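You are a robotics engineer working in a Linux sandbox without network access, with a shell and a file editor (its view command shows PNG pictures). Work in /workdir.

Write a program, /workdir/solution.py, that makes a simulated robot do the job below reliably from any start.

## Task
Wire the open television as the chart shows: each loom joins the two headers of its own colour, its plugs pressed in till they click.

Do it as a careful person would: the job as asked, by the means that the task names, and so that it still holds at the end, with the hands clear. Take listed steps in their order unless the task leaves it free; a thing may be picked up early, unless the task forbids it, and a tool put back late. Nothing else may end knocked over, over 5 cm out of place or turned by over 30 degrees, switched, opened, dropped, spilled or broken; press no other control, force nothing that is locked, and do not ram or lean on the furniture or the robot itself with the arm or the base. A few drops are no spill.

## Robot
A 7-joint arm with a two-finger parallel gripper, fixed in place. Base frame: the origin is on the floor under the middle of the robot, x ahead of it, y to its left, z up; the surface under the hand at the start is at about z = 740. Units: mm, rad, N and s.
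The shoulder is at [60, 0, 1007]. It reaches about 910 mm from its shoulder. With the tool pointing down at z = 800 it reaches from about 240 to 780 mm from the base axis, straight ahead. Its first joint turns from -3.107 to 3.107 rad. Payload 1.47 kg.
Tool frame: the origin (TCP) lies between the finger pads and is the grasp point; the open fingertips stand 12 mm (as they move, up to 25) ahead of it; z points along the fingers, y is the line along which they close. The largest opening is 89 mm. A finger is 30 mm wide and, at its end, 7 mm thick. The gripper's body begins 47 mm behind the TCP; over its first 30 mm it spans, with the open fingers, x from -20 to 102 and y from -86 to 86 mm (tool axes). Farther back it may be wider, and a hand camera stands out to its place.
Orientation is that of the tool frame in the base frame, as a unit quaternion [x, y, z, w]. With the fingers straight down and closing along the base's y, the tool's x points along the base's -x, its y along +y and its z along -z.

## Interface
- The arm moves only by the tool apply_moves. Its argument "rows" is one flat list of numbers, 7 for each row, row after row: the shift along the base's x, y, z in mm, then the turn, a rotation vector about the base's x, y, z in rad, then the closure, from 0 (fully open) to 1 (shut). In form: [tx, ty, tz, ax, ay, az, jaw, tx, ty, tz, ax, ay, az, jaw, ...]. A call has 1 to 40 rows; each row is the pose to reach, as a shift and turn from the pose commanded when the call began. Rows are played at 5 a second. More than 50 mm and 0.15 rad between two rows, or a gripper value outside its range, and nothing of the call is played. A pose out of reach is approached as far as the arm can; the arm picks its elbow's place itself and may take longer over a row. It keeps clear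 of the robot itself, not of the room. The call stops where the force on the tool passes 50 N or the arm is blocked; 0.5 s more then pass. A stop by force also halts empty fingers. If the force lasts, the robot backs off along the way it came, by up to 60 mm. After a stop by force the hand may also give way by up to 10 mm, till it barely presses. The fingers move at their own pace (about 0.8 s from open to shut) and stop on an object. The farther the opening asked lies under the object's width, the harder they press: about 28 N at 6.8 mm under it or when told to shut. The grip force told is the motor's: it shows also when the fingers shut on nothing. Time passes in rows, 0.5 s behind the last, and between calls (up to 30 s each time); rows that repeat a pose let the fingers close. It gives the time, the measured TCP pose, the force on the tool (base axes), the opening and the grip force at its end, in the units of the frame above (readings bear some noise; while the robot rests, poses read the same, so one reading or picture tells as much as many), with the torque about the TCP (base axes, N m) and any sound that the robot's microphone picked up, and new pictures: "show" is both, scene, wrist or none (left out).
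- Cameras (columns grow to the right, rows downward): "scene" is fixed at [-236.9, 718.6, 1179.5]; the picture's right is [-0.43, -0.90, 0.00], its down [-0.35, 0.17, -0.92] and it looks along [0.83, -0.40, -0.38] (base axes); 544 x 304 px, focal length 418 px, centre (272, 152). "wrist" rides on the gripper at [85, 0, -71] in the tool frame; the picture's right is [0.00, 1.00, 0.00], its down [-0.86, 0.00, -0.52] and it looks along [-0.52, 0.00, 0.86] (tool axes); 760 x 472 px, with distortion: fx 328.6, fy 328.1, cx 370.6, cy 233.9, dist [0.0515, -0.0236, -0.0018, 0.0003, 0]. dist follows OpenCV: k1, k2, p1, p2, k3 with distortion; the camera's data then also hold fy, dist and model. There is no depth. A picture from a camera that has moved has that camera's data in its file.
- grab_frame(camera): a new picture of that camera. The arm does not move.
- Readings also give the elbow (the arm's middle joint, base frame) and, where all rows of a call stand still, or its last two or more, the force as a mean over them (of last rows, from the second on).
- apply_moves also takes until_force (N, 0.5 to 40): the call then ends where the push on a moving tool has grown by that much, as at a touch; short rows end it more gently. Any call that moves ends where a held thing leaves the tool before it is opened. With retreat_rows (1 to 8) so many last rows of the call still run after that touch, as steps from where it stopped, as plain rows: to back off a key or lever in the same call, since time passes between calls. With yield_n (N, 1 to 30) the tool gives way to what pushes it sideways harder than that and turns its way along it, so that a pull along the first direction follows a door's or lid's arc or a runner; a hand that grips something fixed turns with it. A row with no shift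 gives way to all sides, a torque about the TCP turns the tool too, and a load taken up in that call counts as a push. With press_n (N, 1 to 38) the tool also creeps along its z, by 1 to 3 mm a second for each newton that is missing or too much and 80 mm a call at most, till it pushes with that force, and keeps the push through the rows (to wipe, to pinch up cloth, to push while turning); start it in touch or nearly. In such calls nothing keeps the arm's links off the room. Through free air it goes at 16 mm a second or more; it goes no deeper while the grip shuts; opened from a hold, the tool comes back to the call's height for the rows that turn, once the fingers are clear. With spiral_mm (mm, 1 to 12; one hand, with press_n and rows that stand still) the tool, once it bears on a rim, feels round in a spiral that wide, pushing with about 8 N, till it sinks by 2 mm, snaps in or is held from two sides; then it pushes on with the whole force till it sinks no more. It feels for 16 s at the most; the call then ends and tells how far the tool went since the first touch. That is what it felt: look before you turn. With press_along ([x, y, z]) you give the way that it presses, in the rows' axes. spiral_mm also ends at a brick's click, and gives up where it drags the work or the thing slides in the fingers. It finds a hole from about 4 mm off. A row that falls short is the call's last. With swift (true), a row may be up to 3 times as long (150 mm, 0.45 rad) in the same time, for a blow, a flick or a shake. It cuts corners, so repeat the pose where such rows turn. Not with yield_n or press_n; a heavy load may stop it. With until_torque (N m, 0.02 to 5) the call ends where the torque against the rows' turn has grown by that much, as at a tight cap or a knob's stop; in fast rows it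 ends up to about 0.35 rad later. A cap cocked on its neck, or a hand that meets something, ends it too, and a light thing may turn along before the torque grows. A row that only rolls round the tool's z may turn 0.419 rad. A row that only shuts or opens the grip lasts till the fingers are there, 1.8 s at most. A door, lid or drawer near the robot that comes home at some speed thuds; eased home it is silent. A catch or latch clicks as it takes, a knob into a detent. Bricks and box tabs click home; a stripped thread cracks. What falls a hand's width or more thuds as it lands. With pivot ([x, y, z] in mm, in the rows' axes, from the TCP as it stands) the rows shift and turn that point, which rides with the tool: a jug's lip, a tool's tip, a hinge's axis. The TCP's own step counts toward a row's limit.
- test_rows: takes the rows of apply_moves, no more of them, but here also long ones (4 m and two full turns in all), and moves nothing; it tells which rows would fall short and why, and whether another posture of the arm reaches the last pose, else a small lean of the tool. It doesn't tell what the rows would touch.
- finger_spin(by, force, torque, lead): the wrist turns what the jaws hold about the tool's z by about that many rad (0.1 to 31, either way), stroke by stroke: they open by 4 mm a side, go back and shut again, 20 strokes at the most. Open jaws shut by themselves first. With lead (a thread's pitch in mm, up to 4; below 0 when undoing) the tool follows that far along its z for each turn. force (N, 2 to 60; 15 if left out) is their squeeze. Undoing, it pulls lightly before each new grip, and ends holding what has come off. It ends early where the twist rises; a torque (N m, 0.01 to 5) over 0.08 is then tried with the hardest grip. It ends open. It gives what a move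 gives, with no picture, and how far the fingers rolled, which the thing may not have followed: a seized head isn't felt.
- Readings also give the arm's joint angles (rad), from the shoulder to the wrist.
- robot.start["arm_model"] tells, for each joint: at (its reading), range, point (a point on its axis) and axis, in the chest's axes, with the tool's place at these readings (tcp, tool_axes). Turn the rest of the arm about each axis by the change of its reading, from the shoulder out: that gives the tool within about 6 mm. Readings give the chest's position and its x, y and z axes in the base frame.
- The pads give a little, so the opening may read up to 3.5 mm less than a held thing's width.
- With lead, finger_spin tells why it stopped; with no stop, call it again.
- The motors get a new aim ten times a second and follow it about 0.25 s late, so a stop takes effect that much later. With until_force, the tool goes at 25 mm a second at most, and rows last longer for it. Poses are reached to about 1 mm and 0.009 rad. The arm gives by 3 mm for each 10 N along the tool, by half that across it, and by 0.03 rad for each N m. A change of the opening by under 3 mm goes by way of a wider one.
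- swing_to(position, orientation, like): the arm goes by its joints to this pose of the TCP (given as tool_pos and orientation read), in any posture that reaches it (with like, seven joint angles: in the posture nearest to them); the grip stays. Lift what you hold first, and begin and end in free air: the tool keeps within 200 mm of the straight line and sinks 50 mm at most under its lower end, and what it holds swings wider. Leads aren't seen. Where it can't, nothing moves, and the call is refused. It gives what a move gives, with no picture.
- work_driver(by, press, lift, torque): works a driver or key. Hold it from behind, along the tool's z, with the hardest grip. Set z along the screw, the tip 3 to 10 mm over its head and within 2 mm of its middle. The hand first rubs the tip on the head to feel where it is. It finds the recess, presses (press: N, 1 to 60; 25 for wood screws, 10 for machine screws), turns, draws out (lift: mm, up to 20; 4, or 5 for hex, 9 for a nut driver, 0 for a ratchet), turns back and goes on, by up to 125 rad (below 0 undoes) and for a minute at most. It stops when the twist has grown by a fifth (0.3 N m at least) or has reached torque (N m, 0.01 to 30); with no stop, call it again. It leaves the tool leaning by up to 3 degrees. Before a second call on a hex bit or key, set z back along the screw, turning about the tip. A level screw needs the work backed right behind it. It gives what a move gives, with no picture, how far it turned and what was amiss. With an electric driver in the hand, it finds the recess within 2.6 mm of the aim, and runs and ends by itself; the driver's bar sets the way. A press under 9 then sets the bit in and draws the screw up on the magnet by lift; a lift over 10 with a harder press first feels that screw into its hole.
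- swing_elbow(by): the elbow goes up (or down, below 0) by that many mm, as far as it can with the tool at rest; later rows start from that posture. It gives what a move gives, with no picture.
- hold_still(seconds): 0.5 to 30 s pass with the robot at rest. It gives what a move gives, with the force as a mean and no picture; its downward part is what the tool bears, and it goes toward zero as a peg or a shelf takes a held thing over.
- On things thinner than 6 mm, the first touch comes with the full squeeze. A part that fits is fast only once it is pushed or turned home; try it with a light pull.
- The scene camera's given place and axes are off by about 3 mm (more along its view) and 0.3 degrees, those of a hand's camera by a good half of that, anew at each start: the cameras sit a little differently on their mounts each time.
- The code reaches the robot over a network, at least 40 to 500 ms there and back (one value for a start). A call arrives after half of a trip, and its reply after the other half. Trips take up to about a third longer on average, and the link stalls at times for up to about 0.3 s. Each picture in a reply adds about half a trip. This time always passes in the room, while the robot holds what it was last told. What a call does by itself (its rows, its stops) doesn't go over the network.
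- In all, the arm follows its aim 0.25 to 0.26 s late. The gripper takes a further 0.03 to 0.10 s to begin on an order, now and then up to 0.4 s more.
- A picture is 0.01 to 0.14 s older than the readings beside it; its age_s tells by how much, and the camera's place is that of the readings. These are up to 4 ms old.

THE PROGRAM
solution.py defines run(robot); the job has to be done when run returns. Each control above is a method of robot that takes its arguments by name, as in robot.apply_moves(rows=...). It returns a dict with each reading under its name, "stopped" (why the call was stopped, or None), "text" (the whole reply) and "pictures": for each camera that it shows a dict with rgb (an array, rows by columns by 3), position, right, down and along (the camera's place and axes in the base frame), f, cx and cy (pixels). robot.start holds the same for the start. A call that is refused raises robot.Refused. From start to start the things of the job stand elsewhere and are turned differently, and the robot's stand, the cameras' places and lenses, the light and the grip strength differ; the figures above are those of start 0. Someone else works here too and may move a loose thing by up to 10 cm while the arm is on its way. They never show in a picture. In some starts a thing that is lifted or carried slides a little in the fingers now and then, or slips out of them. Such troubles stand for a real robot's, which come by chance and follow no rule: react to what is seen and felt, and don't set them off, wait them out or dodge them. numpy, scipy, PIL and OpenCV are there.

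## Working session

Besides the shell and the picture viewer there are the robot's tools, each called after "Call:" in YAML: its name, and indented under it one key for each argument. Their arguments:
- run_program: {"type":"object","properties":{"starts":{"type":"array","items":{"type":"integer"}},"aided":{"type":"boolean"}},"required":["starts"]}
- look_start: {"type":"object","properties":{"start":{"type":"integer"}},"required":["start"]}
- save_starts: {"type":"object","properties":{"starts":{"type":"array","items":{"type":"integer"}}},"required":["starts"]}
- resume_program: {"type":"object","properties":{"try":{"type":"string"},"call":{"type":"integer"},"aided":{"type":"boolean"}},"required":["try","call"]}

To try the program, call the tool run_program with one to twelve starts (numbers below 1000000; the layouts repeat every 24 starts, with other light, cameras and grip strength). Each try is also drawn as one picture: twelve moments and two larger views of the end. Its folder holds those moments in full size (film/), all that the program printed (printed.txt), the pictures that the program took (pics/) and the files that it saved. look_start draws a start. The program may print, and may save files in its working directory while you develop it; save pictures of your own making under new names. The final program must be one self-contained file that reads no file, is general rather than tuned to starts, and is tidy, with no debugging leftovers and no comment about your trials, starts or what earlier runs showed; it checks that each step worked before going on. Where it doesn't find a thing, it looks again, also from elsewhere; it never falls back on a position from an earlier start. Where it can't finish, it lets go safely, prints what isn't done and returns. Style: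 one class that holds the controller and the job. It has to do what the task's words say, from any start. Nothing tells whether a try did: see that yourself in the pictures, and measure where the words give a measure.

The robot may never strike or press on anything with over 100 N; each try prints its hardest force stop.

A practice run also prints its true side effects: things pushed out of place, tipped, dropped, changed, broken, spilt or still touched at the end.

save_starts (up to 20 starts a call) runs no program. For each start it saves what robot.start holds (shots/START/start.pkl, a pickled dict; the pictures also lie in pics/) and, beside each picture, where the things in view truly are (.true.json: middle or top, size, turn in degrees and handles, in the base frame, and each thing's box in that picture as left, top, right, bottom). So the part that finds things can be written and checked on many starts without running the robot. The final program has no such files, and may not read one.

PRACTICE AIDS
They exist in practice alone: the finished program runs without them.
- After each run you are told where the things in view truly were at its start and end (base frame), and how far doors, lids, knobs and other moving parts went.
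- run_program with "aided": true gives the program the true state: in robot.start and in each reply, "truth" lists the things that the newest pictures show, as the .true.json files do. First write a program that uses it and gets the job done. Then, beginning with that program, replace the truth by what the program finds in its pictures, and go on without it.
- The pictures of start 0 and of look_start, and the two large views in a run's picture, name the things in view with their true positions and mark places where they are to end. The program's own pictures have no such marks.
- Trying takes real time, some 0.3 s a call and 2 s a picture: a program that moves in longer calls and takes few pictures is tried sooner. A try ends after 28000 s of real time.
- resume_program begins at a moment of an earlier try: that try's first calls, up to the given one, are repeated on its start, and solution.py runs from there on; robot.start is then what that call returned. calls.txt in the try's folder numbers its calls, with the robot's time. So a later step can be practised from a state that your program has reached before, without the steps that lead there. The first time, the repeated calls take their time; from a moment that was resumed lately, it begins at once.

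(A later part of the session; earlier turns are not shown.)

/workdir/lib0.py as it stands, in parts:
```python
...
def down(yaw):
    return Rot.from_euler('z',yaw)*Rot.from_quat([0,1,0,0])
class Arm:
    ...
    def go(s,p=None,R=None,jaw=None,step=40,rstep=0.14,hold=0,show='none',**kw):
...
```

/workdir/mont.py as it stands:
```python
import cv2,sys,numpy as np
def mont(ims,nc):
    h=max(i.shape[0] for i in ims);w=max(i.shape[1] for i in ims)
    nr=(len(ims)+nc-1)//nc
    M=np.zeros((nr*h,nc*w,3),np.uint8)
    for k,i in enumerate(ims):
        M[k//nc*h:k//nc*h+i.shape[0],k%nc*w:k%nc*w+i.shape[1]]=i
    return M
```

Call:
run_program:
  starts: [0]
  aided: true

```text
start 0: the program ran to its end; ended at 19 s after 8 calls; force stops 0; side effects: none; picture: runs/004_start0/film.png
truly, at the start (base frame, mm): white loom middle [447.0, 655.0, 753.0]; white loom plug middle [368.0, 650.0, 757.0], turned -44.0 degrees; white loom plug middle [482.0, 684.0, 750.0], turned -143.0 degrees; red loom middle [689.0, 68.0, 752.0]; red loom plug middle [727.0, 80.0, 759.0], turned -177.0 degrees; red loom plug middle [633.0, 35.0, 751.0], turned 44.0 degrees; blue loom middle [338.0, 536.0, 756.0]; blue loom plug middle [375.0, 476.0, 757.0], turned 101.0 degrees; blue loom plug middle [370.0, 584.0, 757.0], turned 51.0 degrees; green loom middle [606.0, 55.0, 752.0]; green loom plug middle [524.0, 99.0, 750.0], turned 152.0 degrees; green loom plug middle [681.0, 8.0, 757.0], turned -39.0 degrees; yellow loom middle [301.0, 514.0, 758.0]; yellow loom plug middle [317.0, 507.0, 757.0], turned 174.0 degrees; yellow loom plug middle [350.0, 577.0, 757.0], turned 142.0 degrees; orange loom middle [746.0, 27.0, 756.0]
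truly, at the end (base frame, mm): white loom middle [447.0, 655.0, 753.0]; white loom plug middle [368.0, 650.0, 757.0], turned -44.0 degrees; white loom plug middle [482.0, 684.0, 750.0], turned -143.0 degrees; red loom middle [689.0, 68.0, 752.0]; red loom plug middle [727.0, 80.0, 759.0], turned -177.0 degrees; red loom plug middle [633.0, 35.0, 751.0], turned 44.0 degrees; blue loom middle [338.0, 536.0, 756.0]; blue loom plug middle [375.0, 476.0, 757.0], turned 101.0 degrees; blue loom plug middle [370.0, 584.0, 757.0], turned 51.0 degrees; green loom middle [606.0, 55.0, 752.0]; green loom plug middle [524.0, 99.0, 750.0], turned 152.0 degrees; yellow loom middle [301.0, 514.0, 758.0]; yellow loom plug middle [317.0, 507.0, 757.0], turned 174.0 degrees; yellow loom plug middle [350.0, 577.0, 757.0], turned 142.0 degrees; orange loom middle [746.0, 27.0, 756.0]; orange loom plug middle [745.0, -75.0, 752.0], turned -177.0 degrees
te loom', 'centre': [447.0, 655.0, 753.0], 'corners': [[372.0, 654.0, 763.0], [496.0, 640.0, 750.0], [486.0, 680.0, 756.0], [372.0, 654.0, 763.0]], 'top_z': 763.0}, {'name': 'white loom plug', 'centre': [368.0, 650.0, 757.0], 'size': [24.0, 9.0, 20.0], 'yaw': -44.0, 'tilt': 1, 'foot_top_z': [747.0, 767.0]}, {'name': 'white loom plug', 'centre': [482.0, 684.0, 750.0], 'size': [24.0, 9.0, 20.0], 'yaw': -143.0, 'tilt': 2, 'foot_top_z': [740.0, 761.0]}, {'name': 'red loom', 'centre': [689.0, 68.0, 752.0], 'corners': [[628.0, 38.0, 757.0], [743.0, 62.0, 749.0], [740.0, 79.0, 749.0], [621.0, 53.0, 754.0]], 'top_z': 764.0}, {'name': 'red loom plug', 'centre': [727.0, 80.0, 759.0], 'size': [14.0, 9.0, 20.0], 'yaw': -177.0, 'tilt': 9, 'foot_top_z': [748.0, 770.0]}, {'name': 'red loom plug', 'centre': [633.0, 35.0, 751.0], 'size': [14.0, 9.0, 20.0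], 'yaw': 44.0, 'tilt': 11, 'foot_top_z': [739.0, 762.0]}, {'name': 'blue loom', 'centre': [338.0, 536.0, 756.0], 'corners': [[336.0, 481.0, 758.0], [369.0, 475.0, 763.0], [365.0, 588.0, 763.0], [334.0, 593.0, 755.0]], 'top_z': 764.0}, {'name': 'blue loom plug', 'centre': [375.0, 476.0, 757.0], 'size': [24.0, 9.0, 20.0], 'yaw': 101.0, 'tilt': 3, 'foot_top_z': [747.0, 767.0]}, {'name': 'blue loom plug', 'centre': [370.0, 584.0, 757.0], 'size': [24.0, 9.0, 20.0], 'yaw': 51.0, 'tilt': 0, 'foot_top_z': [747.0, 767.0]}, {'name': 'green loom', 'centre': [606.0, 55.0, 752.0], 'corners': [[516.0, 69.0, 746.0], [684.0, 13.0, 763.0], [691.0, 45.0, 760.0], [520.0, 93.0, 754.0]], 'top_z': 763.0}, {'name': 'green loom plug', 'centre': [524.0, 99.0, 750.0], 'size': [14.0, 9.0, 20.0], 'yaw': 152.0, 'tilt': 17, 'foot_top_z': [739.0, 761.0]}, {'name': 'yellow loom', 'centre': [301.0, 514.0, 758.0], 'corners': [[272.0, 485.0, 757.0], [301.0, 470.0, 759.0], [347.0, 573.0, 763.0], [347.0, 573.0, 763.0]], 'top_z': 763.0}, {'name': 'yellow loom plug', 'centre': [317.0, 507.0, 757.0], 'size': [14.0, 9.0, 20.0], 'yaw': 174.0, 'tilt': 1, 'foot_top_z': [747.0, 767.0]}, {'name': 'yellow loom plug', 'centre': [350.0, 577.0, 757.0], 'size': [14.0, 9.0, 20.0], 'yaw': 142.0, 'tilt': 0, 'foot_top_z': [747.0, 767.0]}, {'name': 'orange loom', 'centre': [746.0, 27.0, 756.0], 'corners': [[739.0, -88.0, 768.0], [741.0, -89.0, 759.0], [758.0, 149.0, 759.0], [750.0, 150.0, 754.0]], 'top_z': 771.0}, {'name': 'orange loom plug', 'centre': [745.0, -75.0, 752.0], 'size': [18.0, 9.0, 20.0], 'yaw': -177.0, 'tilt': 31, 'foot_top_z': [738.0, 766.0]}]
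14.559023141860962
```

```bash
cd /workdir; ls runs/004_start0 runs/004_start0/pics; cut -c1-330 runs/004_start0/printed.txt; cat runs/004_start0/calls.txt | cut -c1-200;  grep -o "'name': '[a-z ]*'" runs/004_start0/printed.txt | sort | uniq -c
python3 -c "
from mont import *
import glob
f=sorted(glob.glob('runs/004_start0/pics/*wrist.png'));print(f)
f=f[-8:]
cv2.imwrite('v/a.png',mont([cv2.imread(x) for x in f[:4]],2))
cv2.imwrite('v/b.png',mont([cv2.imread(x) for x in f[4:]],2))
"
```

```text
runs/004_start0:
calls.txt
film
film.png
pics
printed.txt
solution.py

runs/004_start0/pics:
000_scene.json
000_scene.png
000_wrist.json
000_wrist.png
001_scene.json
001_scene.png
001_wrist.json
001_wrist.png
002_wrist.json
002_wrist.png
003_wrist.json
003_wrist.png
004_wrist.json
004_wrist.png
006_wrist.json
006_wrist.png
007_wrist.json
007_wrist.png
008_wrist.json
008_wrist.png
010_wrist.json
010_wrist.png
/workdir/runs/004_start0 ['Refused', 'start']
dict_keys(['stopped', 'text', 'time', 'tool_pos', 'orientation', 'wrist_force', 'torque', 'opening', 'grasp_force', 'joint angles', 'elbow', 'chest position', 'chest axes', 'truth', 'pictures', 'arm_model'])
 time: 2.9 | tool_pos: [489.9, 297.1, 958.5] | orientation: [-0.383, 0.924, 0.0, -0.001] | wrist_force: [0.3, -0.3, -0.2] | mean force: [-0.19, -0.52, 0.34] | torque: [0.01, 0.02, -0.01] | opening: 88.7 | grasp_force: 0.1
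[{'name': 'white loom', 'centre': [447.0, 655.0, 753.0], 'corners': [[372.0, 654.0, 763.0], [496.0, 640.0, 750.0], [486.0, 680.0, 756.0], [372.0, 654.0, 763.0]], 'top_z': 763.0}, {'name': 'white loom plug', 'centre': [368.0, 650.0, 757.0], 'size': [24.0, 9.0, 20.0], 'yaw': -44.0, 'tilt': 1, 'foot_top_z': [747.0, 767.0]}, {'name'
 time: 4.9 | tool_pos: [520.5, 328.3, 900.1] | orientation: [-0.383, 0.924, -0.001, -0.002] | wrist_force: [-0.1, 0.2, 0.2] | mean force: [0.43, 0.21, -0.36] | torque: [0.03, -0.01, -0.01] | opening: 88.7 | grasp_force: 0.0
 time: 7.0 | tool_pos: [560.9, 258.7, 831.7] | orientation: [-0.383, 0.924, 0.0, -0.001] | wrist_force: [-0.1, 0.1, -0.6] | mean force: [-0.01, -0.19, -0.4] | torque: [0.01, 0.0, 0.0] | opening: 88.7 | grasp_force: 0.0
[{'name': 'white loom', 'centre': [447.0, 655.0, 753.0], 'corners': [[372.0, 654.0, 763.0], [496.0, 640.0, 750.0], [486.0, 680.0, 756.0], [372.0, 654.0, 763.0]], 'top_z': 763.0}, {'name': 'white loom plug', 'centre': [368.0, 650.0, 757.0], 'size': [24.0, 9.0, 20.0], 'yaw': -44.0, 'tilt': 1, 'foot_top_z': [747.0, 767.0]}, {'name'
 time: 9.4 | tool_pos: [450.9, 381.7, 829.1] | orientation: [-0.383, 0.924, 0.0, -0.001] | wrist_force: [0.3, -0.5, 0.3] | mean force: [-0.44, 0.29, -0.25] | torque: [0.02, 0.01, -0.01] | opening: 88.7 | grasp_force: 0.1
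 time: 11.8 | tool_pos: [374.9, 475.7, 819.6] | orientation: [-0.095, 0.995, 0.0, 0.0] | wrist_force: [0.3, 1.3, -0.3] | mean force: [0.15, -0.11, 0.18] | torque: [-0.01, -0.01, -0.02] | opening: 88.7 | grasp_force: 0.0
 time: 13.5 | tool_pos: [373.9, 474.4, 794.7] | orientation: [-0.095, 0.995, 0.0, 0.0] | wrist_force: [-0.6, 0.9, 0.2] | mean force: [-0.02, 0.17, -0.16] | torque: [0.03, -0.03, 0.02] | opening: 88.7 | grasp_force: 0.0
 time: 16.9 | tool_pos: [375.4, 475.9, 794.4] | orientation: [0.726, -0.688, -0.001, 0.0] | wrist_force: [-0.7, 0.8, 0.1] | torque: [-0.02, 0.01, -0.02] | opening: 88.7 | grasp_force: 0.0 | out of reach, approached as far as the arm can: row 12 (row 12: joint 7 at its end (1 is at the shoulder); short by 1.0 mm and 0.14 rad)
 time: 18.2 | tool_pos: [375.7, 476.0, 794.7] | orientation: [0.725, -0.688, 0.001, 0.0] | wrist_force: [0.2, 0.4, 0.0] | torque: [0.0, -0.01, 0.03] | opening: 88.7 | grasp_force: 0.1 | out of reach, approached as far as the arm can: row 1 (row 1: joint 7 at its end (1 is at the shoulder); short by 0.0 mm and 0.122 rad)
[{'name': 'white loom', 'centre': [447.0, 655.0, 753.0], 'corners': [[372.0, 654.0, 763.0], [496.0, 640.0, 750.0], [486.0, 680.0, 756.0], [372.0, 654.0, 763.0]], 'top_z': 763.0}, {'name': 'white loom plug', 'centre': [368.0, 650.0, 757.0], 'size': [24.0, 9.0, 20.0], 'yaw': -44.0, 'tilt': 1, 'foot_top_z': [747.0, 767.0]}, {'name'
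14.559023141860962
1 2.9 s apply_moves
2 4.9 s apply_moves
3 7.0 s apply_moves
4 9.4 s apply_moves
5 11.8 s apply_moves
6 13.5 s apply_moves
7 16.9 s apply_moves
8 18.2 s apply_moves
      6 'name': 'blue loom plug'
      3 'name': 'blue loom'
      3 'name': 'green loom plug'
      3 'name': 'green loom'
      3 'name': 'orange loom plug'
      3 'name': 'orange loom'
      6 'name': 'red loom plug'
      3 'name': 'red loom'
      6 'name': 'white loom plug'
      3 'name': 'white loom'
      6 'name': 'yellow loom plug'
      3 'name': 'yellow loom'
['runs/004_start0/pics/000_wrist.png', 'runs/004_start0/pics/001_wrist.png', 'runs/004_start0/pics/002_wrist.png', 'runs/004_start0/pics/003_wrist.png', 'runs/004_start0/pics/004_wrist.png', 'runs/004_start0/pics/006_wrist.png', 'runs/004_start0/pics/007_wrist.png', 'runs/004_start0/pics/008_wrist.png', 'runs/004_start0/pics/010_wrist.png']
```

View /workdir/v/a.png

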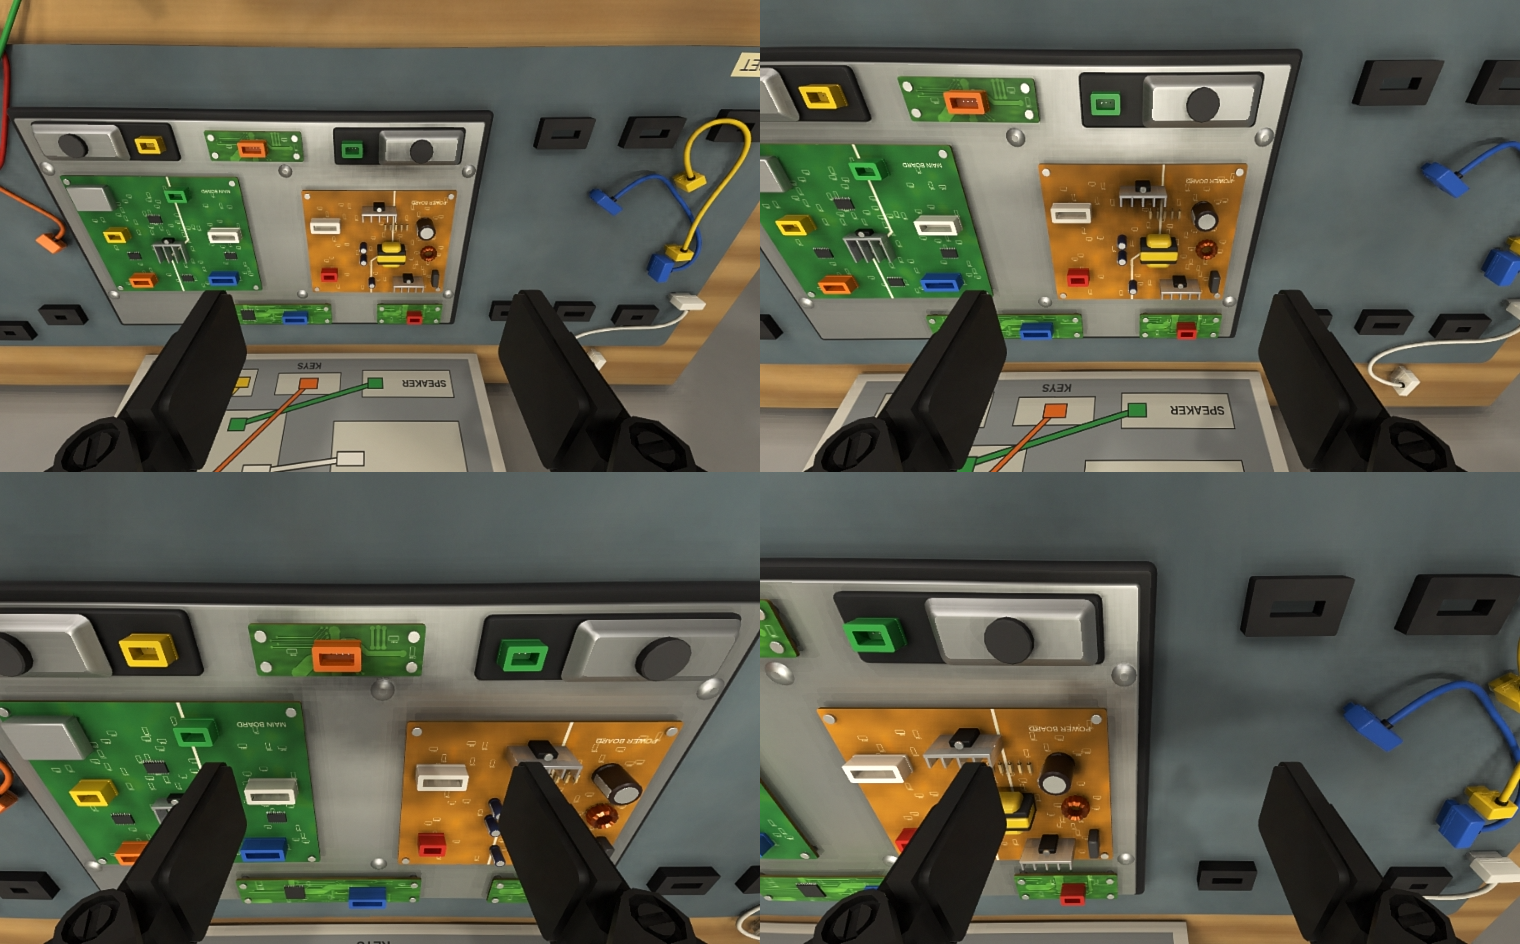

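View /workdir/v/b.png

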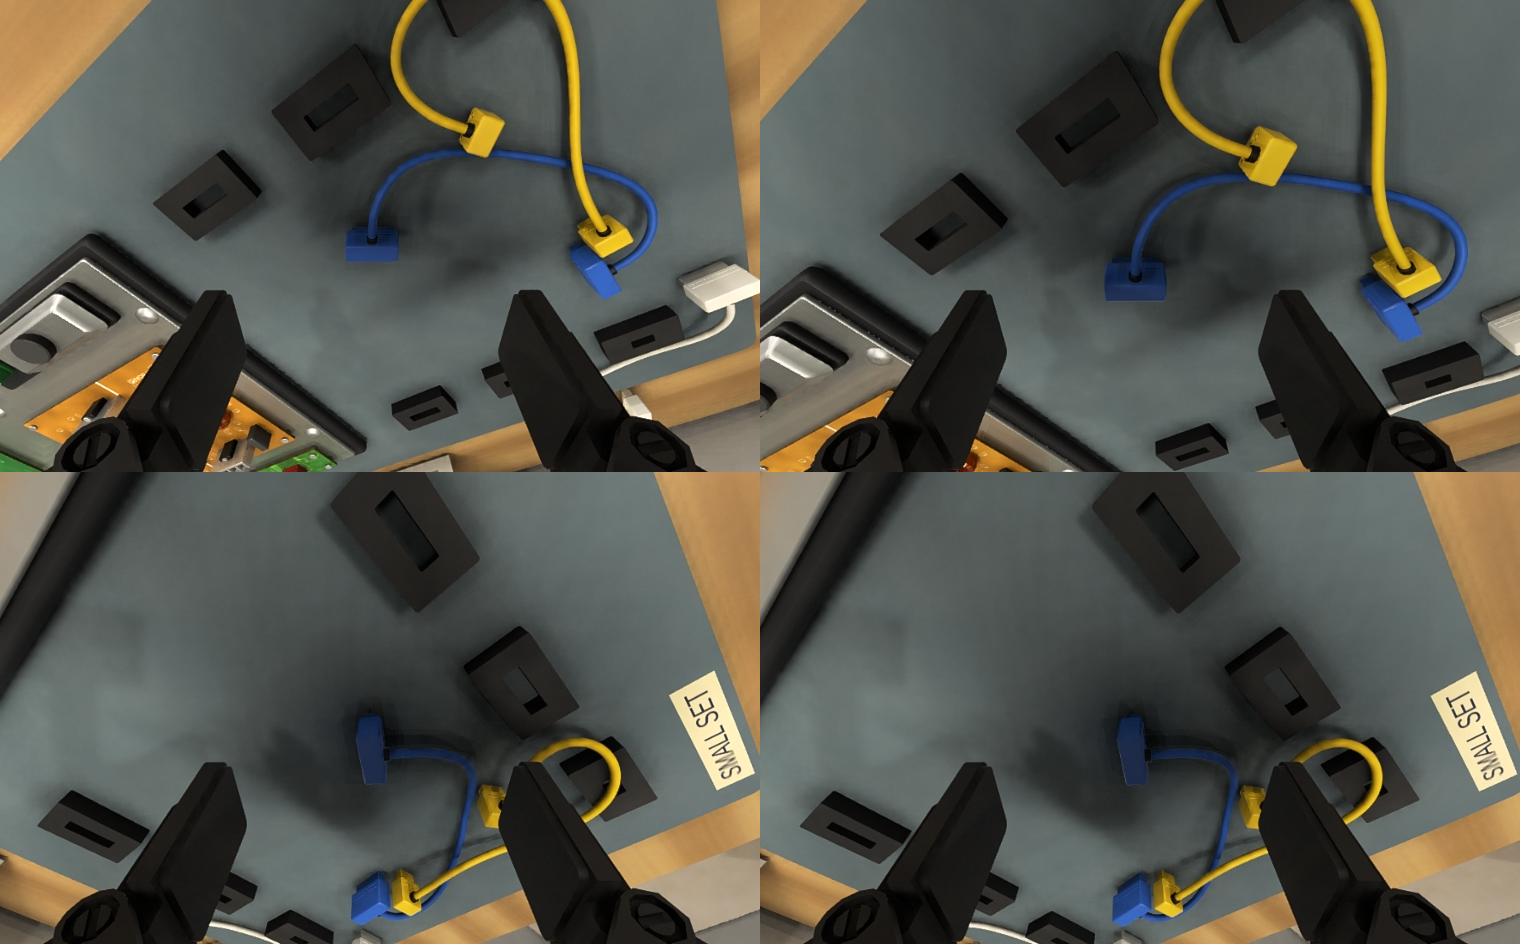

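```bash
cd /workdir; python3 -c "
from mont import *
P='runs/004_start0/pics/%03d_wrist.png'
def c(n,x,y,r=45):
    i=cv2.imread(P%n); i=cv2.copyMakeBorder(i,r,r,r,r,0)[y:y+2*r,x:x+2*r]
    i=(255*(i/255.)**0.75).astype(np.uint8)
    return cv2.resize(i,(380,380),interpolation=cv2.INTER_CUBIC)
cv2.imwrite('v/a.png',mont([c(7,375,278),c(7,508,155),c(7,645,272),c(8,375,278),c(3,337,185),c(3,522,185),c(3,148,180),c(3,442,305),c(4,115,163),c(4,115,298),c(3,195,260),c(6,718,287)],4))
"
```

```text
(no output)
```

View /workdir/v/a.png

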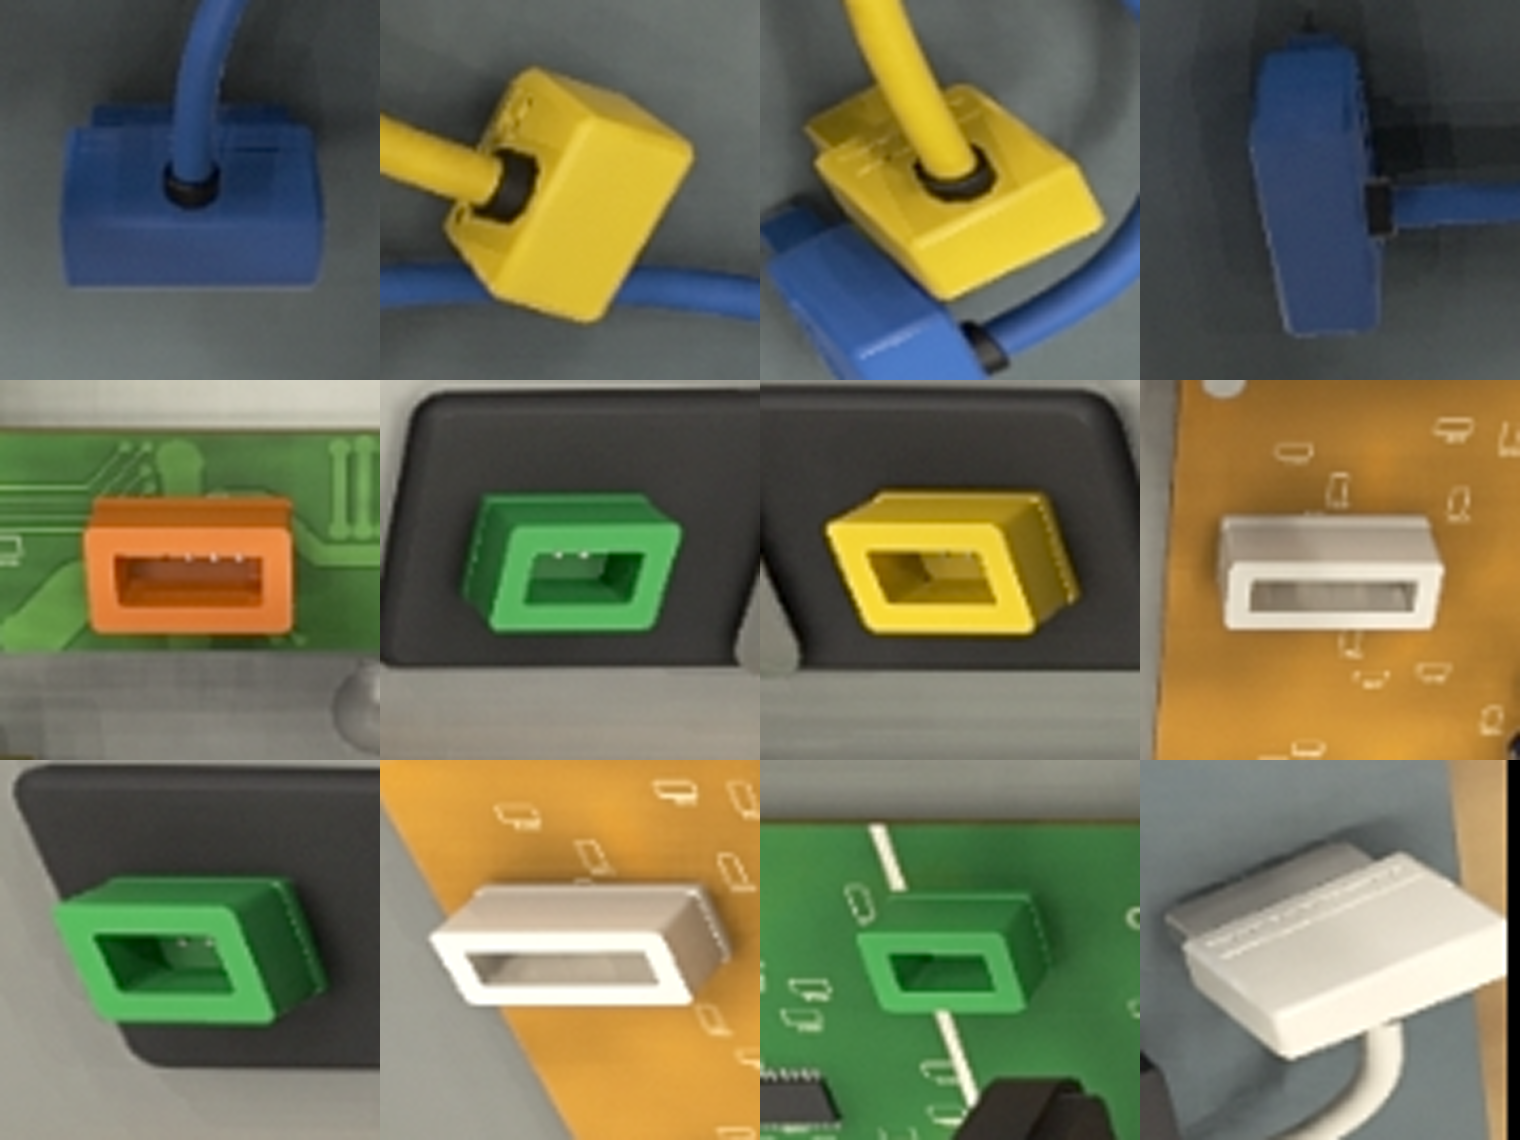

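```bash
cd /workdir; cat > vt.py <<'E'
import cv2,json,numpy as np,pickle,glob
from mont import mont
def load(path):
    d=json.load(open(path.replace('.png','.json'))); d['rgb']=cv2.imread(path)[:,:,::-1].copy(); return d
def cam(d):
    R=np.array([d['right'],d['down'],d['along']],float); U,_,V=np.linalg.svd(R); return U@V,np.array(d['position'],float)
def proj(d,P):
    R,c=cam(d); q=(np.asarray(P,float)-c)@R.T; x=q[...,0]/q[...,2]; y=q[...,1]/q[...,2]
    if 'dist' in d:
        k1,k2,p1,p2,k3=d['dist']; r=np.minimum(x*x+y*y,2.5); f=1+k1*r+k2*r*r+k3*r**3
        x,y=x*f+2*p1*x*y+p2*(r+2*x*x),y*f+p1*(r+2*y*y)+2*p2*x*y
    return np.stack([x*d['f']+d['cx'],y*d.get('fy',d['f'])+d['cy']],-1)
def ray(d,uv):
    K=np.array([[d['f'],0,d['cx']],[0,d.get('fy',d['f']),d['cy']],[0,0,1]])
    n=cv2.undistortPoints(np.array(uv,float).reshape(-1,1,2),K,np.array(d.get('dist',np.zeros(5)),float)).reshape(-1,2)
    R,c=cam(d); v=np.c_[n,np.ones(len(n))]@R; return c,v/np.linalg.norm(v,axis=1)[:,None]
def onz(d,uv,z):
    c,v=ray(d,uv); return c+v*((z-c[2])/v[:,2])[:,None]
def ortho(d,c,yaw,z,w,h,s=2):
    u,v=np.meshgrid(np.arange(w*s)/s-w/2,h/2-np.arange(h*s)/s); cs,sn=np.cos(yaw),np.sin(yaw)
    P=np.stack([c[0]+cs*u-sn*v,c[1]+sn*u+cs*v,0*u+z],-1); m=proj(d,P).astype(np.float32)
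    return cv2.remap(d['rgb'],m[...,0],m[...,1],cv2.INTER_CUBIC)[:,:,::-1].copy()
def tri(obs):
    A=np.zeros((3,3));b=np.zeros(3)
    for d,uv in obs:
        c,v=ray(d,uv); M=np.eye(3)-np.outer(v[0],v[0]); A+=M; b+=M@c
    return np.linalg.solve(A,b)
E
python3 -c "
from vt import *
import scipy; print(cv2.__version__,scipy.__version__,np.__version__)
L=lambda n:load('runs/004_start0/pics/%03d_wrist.png'%n)
a,b,c,d=L(1),L(2),L(3),L(4)
for n,o in dict(o1=[(a,(251,150)),(b,(205,104)),(c,(337,187))],g1=[(a,(352,151)),(b,(345,105)),(c,(526,187)),(d,(110,166))],y1=[(a,(147,146)),(b,(58,99)),(c,(144,182))],w1=[(a,(325,228)),(b,(311,215)),(c,(443,311)),(d,(113,302))],w2=[(a,(223,237)),(b,(175,228)),(c,(270,325))],b2=[(a,(224,280)),(b,(180,285)),(c,(264,384))],b1=[(a,(295,320)),(b,(277,333)),(c,(367,430))],r=[(a,(329,277)),(b,(318,280)),(c,(432,378))]).items():
  p=tri(o); print(n,p.round(1),[(proj(x,p)-u).round(1).tolist() for x,u in o])
ims=[]
for s,c in ((12,(527,230)),(15,(491,336)),(21,(421,336))):
  ims.append(ortho(load(f'shots/{s}/pics/000_wrist.png'),c,-np.pi/4,774,400,260))
ims.append(ortho(a,(527,301),-np.pi/4,774,400,260))
for i in ims:
  for x in range(0,800,100): cv2.line(i,(x,0),(x,520),(255,0,255),1)
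  for y in range(60,520,100): cv2.line(i,(0,y),(800,y),(255,0,255),1)
cv2.imwrite('v/a.png',mont(ims,2))
"
```

```text
4.12.0 1.16.1 2.3.5
o1 [548.6 226.  774. ] [[1.0, 0.7], [-0.9, -0.9], [-0.8, -0.3]]
g1 [493.2 281.3 774.9] [[0.5, 0.4], [-0.1, -0.6], [-0.6, -0.5], [-0.4, 0.5]]
y1 [603.8 168.7 772.5] [[0.7, 1.2], [0.1, -0.9], [-1.4, -1.0]]
w1 [560.6 311.8 775.2] [[0.5, 0.4], [-0.7, -0.1], [0.0, -0.4], [-0.1, -0.1]]
w2 [631.8 253.6 776.1] [[0.5, 0.7], [-0.5, -0.7], [-0.3, -0.2]]
b2 [673.5 280.6 776.9] [[-0.1, 0.7], [-0.1, -0.8], [0.4, -0.2]]
b1 [670.6 364.9 772.6] [[0.7, 0.0], [-1.0, 0.3], [0.2, -0.5]]
r [600.6 351.4 774.1] [[0.4, 0.4], [-0.8, -0.2], [0.3, -0.4]]
```

View /workdir/v/a.png

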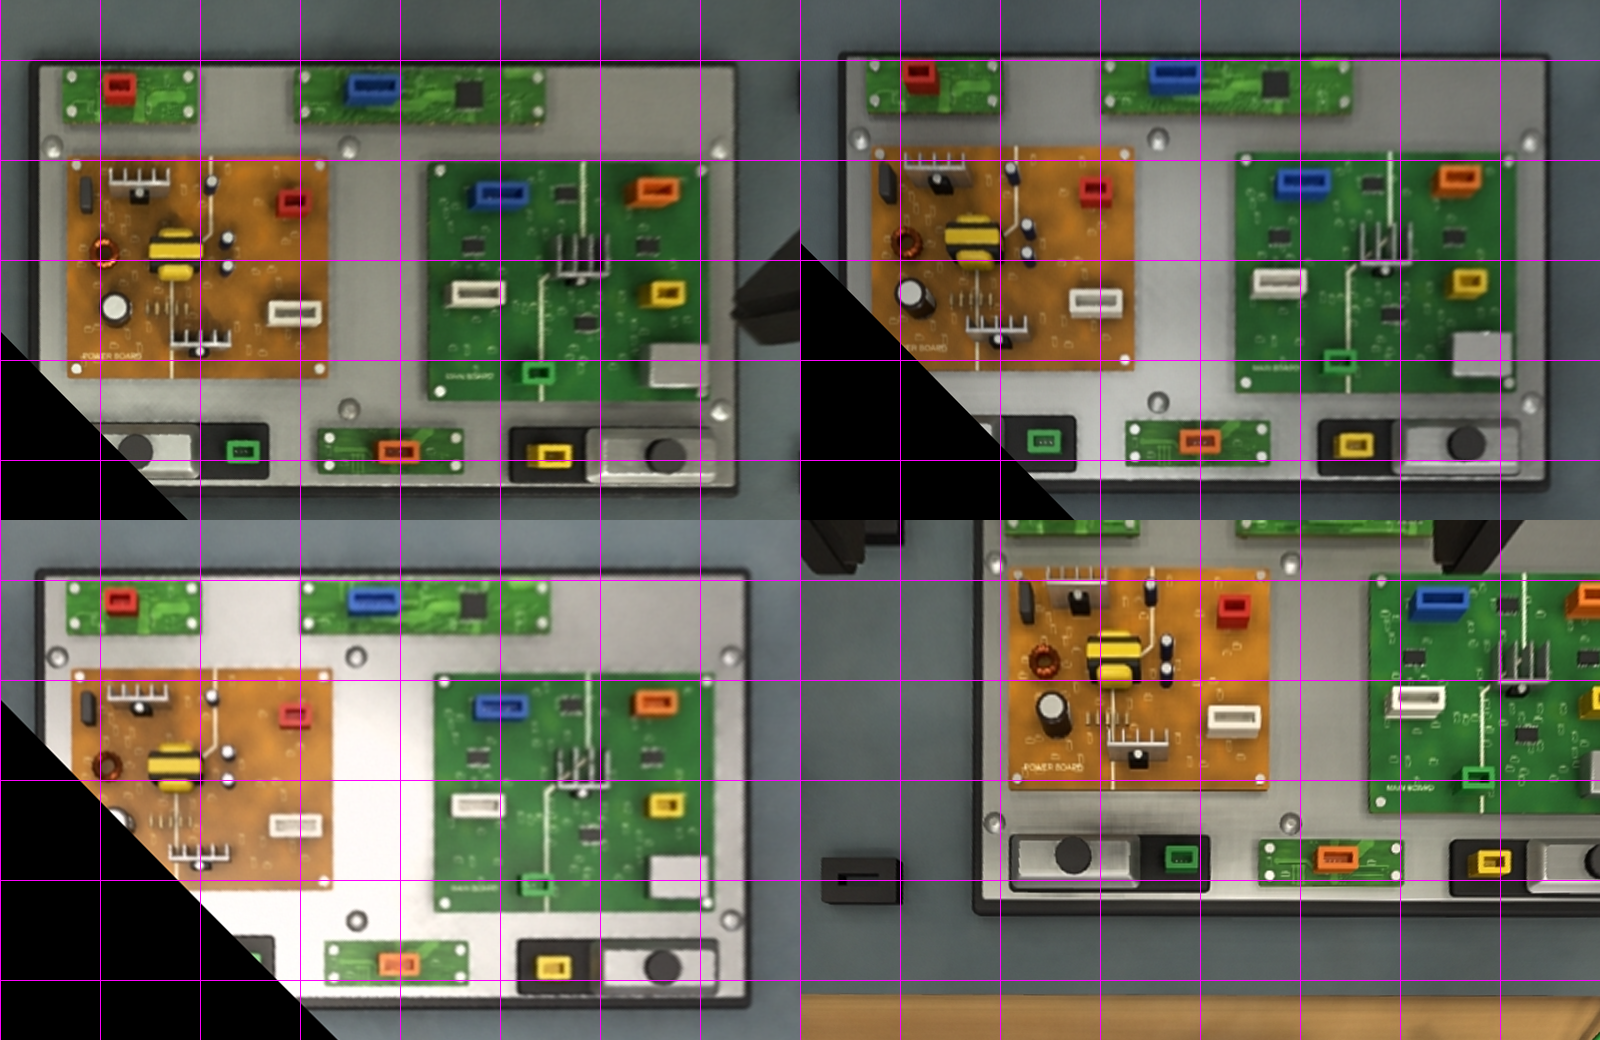

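View /workdir/v/scene1.png

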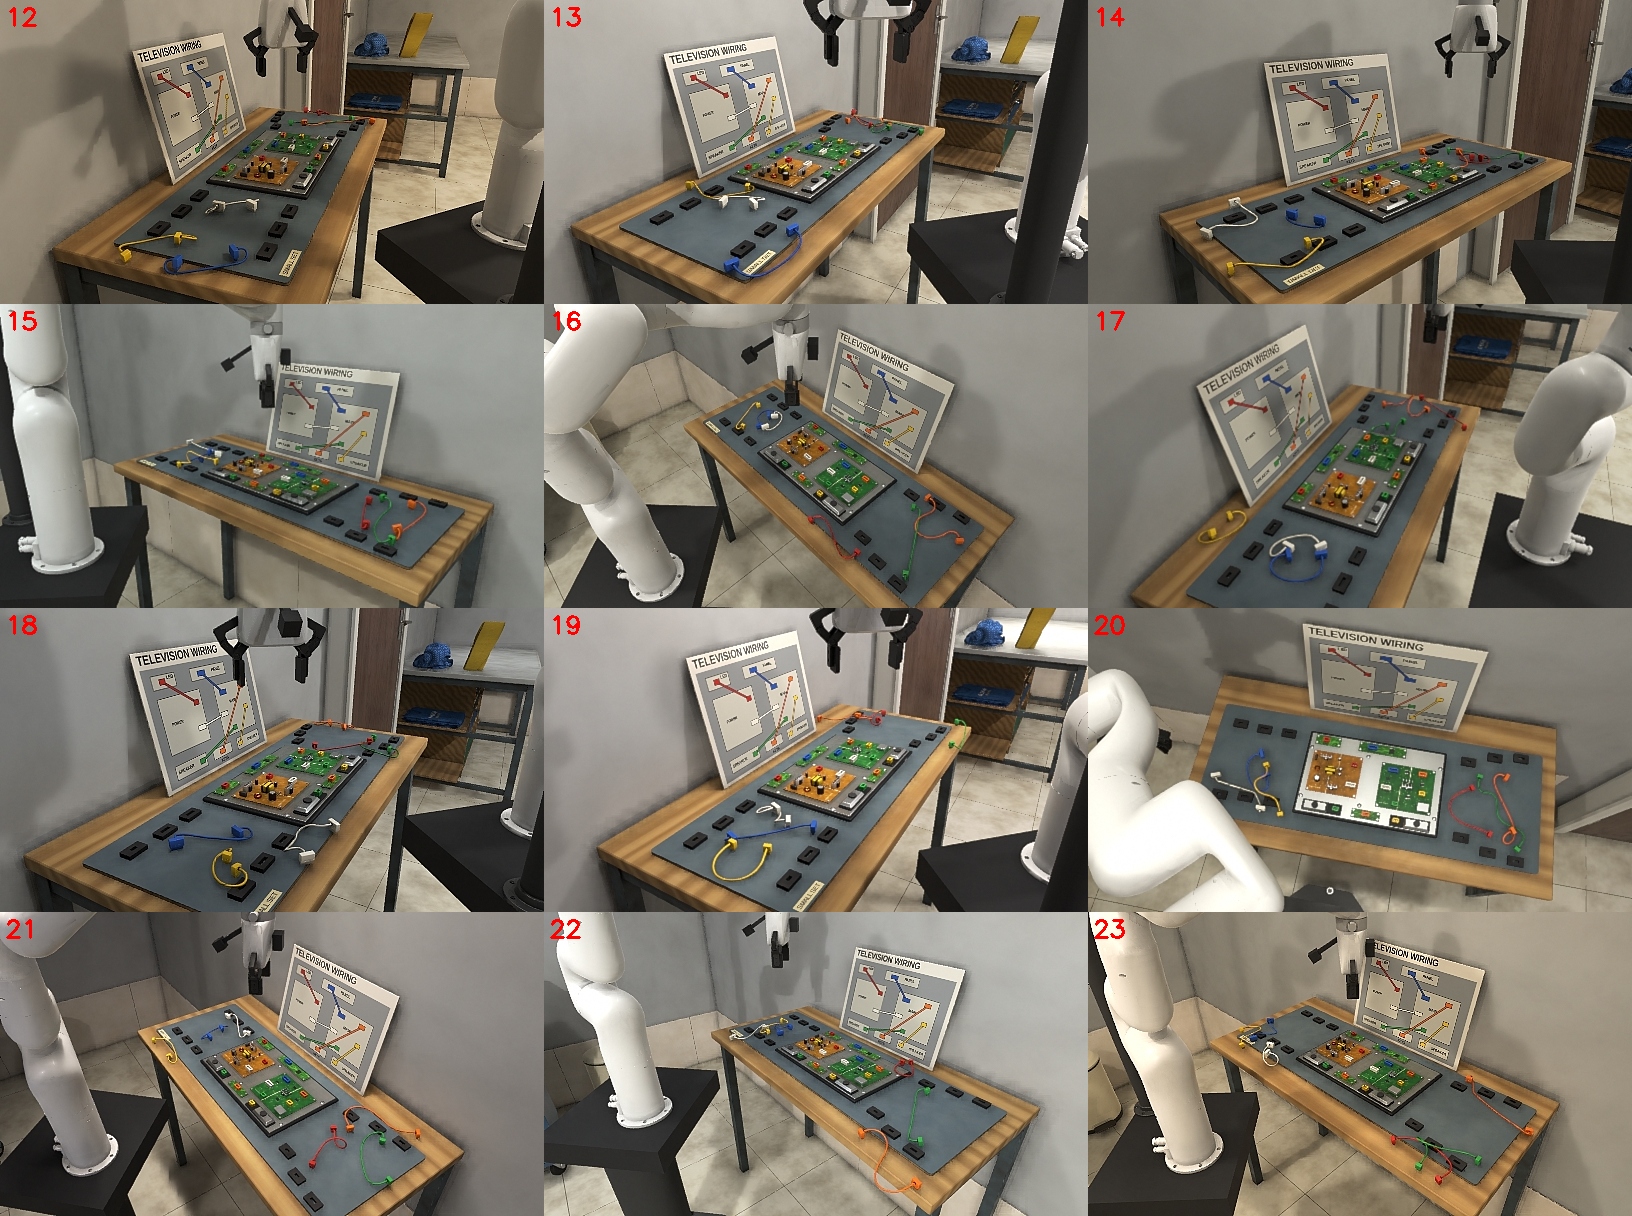

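```bash
cd /workdir; cat >> lib0.py <<'E'
    def tr(s,col):
        print('   ',' ; '.join('%s y%d t%d'%(t['centre'],t['yaw'],t['tilt']) for t in s.last['truth'] if t['name']==col+' loom plug'))
    def sh(s,tag=''):
        o=s.last
        ex=[l for l in o['text'].split('\n') if not l.startswith(('chest','elbow','joint','time','tool_pos','orien','wrist_f','mean f','torque','opening','grasp_f'))]
        print(tag,'cmd',s.p.round(1),'pos',o['tool_pos'],'F',o.get('mean force',o['wrist_force']),'op',o['opening'],'gf',o['grasp_force'],ex)
E
cat lib0.py - > solution.py <<'E'
def run(robot):
    a=Arm(robot)
    R=down(np.radians(11))
    a.go([425,490,800],R,hold=2); a.sh()
    for op in (89,40,24,14,0):
        a.go([425,490,780],R,jaw=1-op/89,hold=5,show='wrist' if op in(40,24,14,0) else 'none'); a.sh('op')
        a.go([425,490,750],step=1,until_force=3); a.sh('touch')
        a.last=robot.hold_still(seconds=0.5); a.sh()
    a.go([425,490,810],R,jaw=1-40/89)
    a.go([375,476,800],hold=2,show='wrist'); a.sh()
    a.go([375,476,781],hold=2,show='wrist'); a.sh(); a.tr('blue')
    a.go(jaw=1,hold=3,show='wrist'); a.sh(); a.tr('blue')
    for z in (800,830,870,920,970):
        a.go([375,476,z],step=15,hold=2,show='both'); a.sh(); a.tr('blue')
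    pickle.dump([{k:v for k,v in o.items() if k!='pictures'} for o in a.log],open('log.pkl','wb'))
E
```

```text
(no output)
```

Call:
run_program:
  starts: [0]
  aided: true

```text
start 0: the program ran to its end; ended at 57 s after 25 calls; force stops 0; side effects: loom blue a is still touched; picture: runs/005_start0/film.png
truly, at the start (base frame, mm): white loom middle [447.0, 655.0, 753.0]; white loom plug middle [368.0, 650.0, 757.0], turned -44.0 degrees; white loom plug middle [482.0, 684.0, 750.0], turned -143.0 degrees; red loom middle [689.0, 68.0, 752.0]; red loom plug middle [727.0, 80.0, 759.0], turned -177.0 degrees; red loom plug middle [633.0, 35.0, 751.0], turned 44.0 degrees; blue loom middle [338.0, 536.0, 756.0]; blue loom plug middle [375.0, 476.0, 757.0], turned 101.0 degrees; blue loom plug middle [370.0, 584.0, 757.0], turned 51.0 degrees; green loom middle [606.0, 55.0, 752.0]; green loom plug middle [524.0, 99.0, 750.0], turned 152.0 degrees; green loom plug middle [681.0, 8.0, 757.0], turned -39.0 degrees; yellow loom middle [301.0, 514.0, 758.0]; yellow loom plug middle [317.0, 507.0, 757.0], turned 174.0 degrees; yellow loom plug middle [350.0, 577.0, 757.0], turned 142.0 degrees; orange loom middle [746.0, 27.0, 756.0]
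truly, at the end (base frame, mm): white loom middle [447.0, 655.0, 753.0]; white loom plug middle [368.0, 650.0, 757.0], turned -44.0 degrees; white loom plug middle [482.0, 684.0, 750.0], turned -143.0 degrees; red loom middle [689.0, 68.0, 752.0]; red loom plug middle [727.0, 80.0, 759.0], turned -177.0 degrees; red loom plug middle [633.0, 35.0, 751.0], turned 44.0 degrees; blue loom middle [342.0, 491.0, 883.0]; blue loom plug middle [374.0, 475.0, 947.0], turned 101.0 degrees; blue loom plug middle [364.0, 519.0, 810.0], turned -52.0 degrees; green loom middle [606.0, 55.0, 752.0]; green loom plug middle [524.0, 99.0, 750.0], turned 152.0 degrees; yellow loom middle [301.0, 497.0, 773.0]; yellow loom plug middle [315.0, 503.0, 757.0], turned 173.0 degrees; yellow loom plug middle [356.0, 508.0, 814.0], turned 89.0 degrees; orange loom middle [746.0, 27.0, 756.0]; orange loom plug middle [745.0, -75.0, 752.0], turned -177.0 degrees
 771.0] F [0.11, 0.4, -0.08] op 39.9 gf 0.0 []
op cmd [425. 490. 780.] pos [423.9, 490.0, 780.7] F [-0.04, -0.34, -0.08] op 23.9 gf 0.0 []
touch cmd [424.6 490.9 772. ] pos [424.6, 490.9, 772.0] F [-0.6, -0.6, 0.4] op 23.9 gf 0.4 ["stopped in row 12: the force on the tool changed by as much as was asked; the commanded pose now lies on the row's line, as far along as the tool got"]
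 cmd [424.6 490.9 772. ] pos [424.7, 491.1, 772.0] F [-0.39, -0.28, 0.44] op 23.9 gf 0.1 []
op cmd [425. 490. 780.] pos [424.2, 489.9, 780.0] F [0.04, -0.09, 0.2] op 13.9 gf 0.0 []
touch cmd [425.3 490.4 772.2] pos [425.3, 490.4, 772.2] F [-0.8, -0.4, 0.0] op 13.9 gf 0.4 ["stopped in row 11: the force on the tool changed by as much as was asked; the commanded pose now lies on the row's line, as far along as the tool got"]
 cmd [425.3 490.4 772.2] pos [425.4, 490.5, 772.2] F [-0.22, -0.06, 0.18] op 13.9 gf 0.1 []
op cmd [425. 490. 780.] pos [424.1, 490.6, 780.5] F [-0.08, 0.09, 0.0] op 0.0 gf 21.4 []
touch cmd [424.1 489.9 771.3] pos [424.1, 489.9, 771.3] F [-0.2, 0.5, 0.3] op 0.0 gf 22.0 ["stopped in row 12: the force on the tool changed by as much as was asked; the commanded pose now lies on the row's line, as far along as the tool got"]
 cmd [424.1 489.9 771.3] pos [425.2, 489.4, 771.3] F [-0.25, 0.14, 0.34] op 0.0 gf 21.8 []
 cmd [375. 476. 800.] pos [375.9, 475.1, 800.3] F [0.21, -0.45, -0.06] op 40.1 gf 0.0 []
 cmd [375. 476. 781.] pos [375.4, 475.6, 780.6] F [0.23, 0.12, -0.31] op 40.1 gf 0.1 []
    [375.0, 476.0, 757.0] y101 t3 ; [370.0, 584.0, 757.0] y51 t0
 cmd [375. 476. 781.] pos [375.4, 475.6, 780.7] F [0.06, -0.06, 0.04] op 23.8 gf 28.3 []
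    [375.0, 476.0, 757.0] y101 t3 ; [370.0, 584.0, 757.0] y51 t0
 cmd [375. 476. 800.] pos [374.6, 475.1, 799.2] F [-0.17, -0.41, 0.03] op 23.8 gf 27.9 []
    [374.0, 475.0, 775.0] y101 t3 ; [369.0, 585.0, 757.0] y56 t10
 cmd [375. 476. 830.] pos [376.1, 474.6, 829.0] F [-0.05, 0.05, 0.15] op 23.8 gf 28.2 []
    [375.0, 475.0, 806.0] y101 t3 ; [369.0, 586.0, 759.0] y66 t29
 cmd [375. 476. 870.] pos [375.6, 475.0, 870.3] F [0.39, -0.29, -0.2] op 23.8 gf 28.3 []
    [375.0, 475.0, 847.0] y101 t4 ; [367.0, 574.0, 760.0] y71 t60
 cmd [375. 476. 920.] pos [375.9, 475.1, 920.5] F [0.34, 0.03, -0.16] op 23.8 gf 28.3 []
    [375.0, 475.0, 897.0] y101 t4 ; [372.0, 534.0, 771.0] y46 t88
 cmd [375. 476. 970.] pos [374.4, 476.0, 970.6] F [-0.23, -0.4, -0.1] op 23.8 gf 27.6 []
    [374.0, 475.0, 947.0] y101 t1 ; [364.0, 519.0, 810.0] y-50 t106
```

```bash
cd /workdir; head -7 runs/005_start0/printed.txt | cut -c1-120; ls runs/005_start0/pics/*.png | xargs -n1 basename | tr '\n' ' '
python3 -c "
from vt import *
f=sorted(glob.glob('runs/005_start0/pics/*wrist.png'))
g=sorted(glob.glob('runs/005_start0/pics/*scene.png'))
cv2.imwrite('v/a.png',mont([cv2.imread(x) for x in [f[4]]+f[-7:-5]+f[-3:]],2))
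cv2.imwrite('v/b.png',mont([cv2.resize(cv2.imread(x)[60:300,100:340],None,fx=2,fy=2) for x in g[-3:]],3))
"
```

```text
 cmd [425. 490. 800.] pos [424.8, 487.0, 798.6] F [0.05, 0.15, -0.14] op 88.7 gf 0.1 []
op cmd [425. 490. 780.] pos [424.2, 487.2, 779.3] F [-0.07, 0.25, -0.15] op 88.7 gf 0.0 []
touch cmd [425.4 490.1 759.3] pos [425.4, 490.1, 759.3] F [-0.9, 0.9, 0.7] op 88.7 gf 0.0 ["stopped in row 24: the force
 cmd [425.4 490.1 759.3] pos [425.4, 490.1, 759.4] F [-0.02, -0.29, 0.18] op 88.7 gf 0.0 []
op cmd [425. 490. 780.] pos [425.1, 490.9, 780.6] F [0.06, -0.3, -0.06] op 39.9 gf 0.1 []
touch cmd [425.2 489.1 770.9] pos [425.2, 489.1, 770.9] F [-0.3, 0.0, -0.7] op 39.9 gf 0.3 ["stopped in row 10: the forc
 cmd [425.2 489.1 770.9] pos [425.2, 489.2, 771.0] F [0.11, 0.4, -0.08] op 39.9 gf 0.0 []
000_scene.png 000_wrist.png 006_wrist.png 010_wrist.png 014_wrist.png 018_wrist.png 023_wrist.png 024_wrist.png 026_wrist.png 027_scene.png 027_wrist.png 028_scene.png 028_wrist.png 029_scene.png 029_wrist.png 030_scene.png 030_wrist.png 031_scene.png 031_wrist.png 
```

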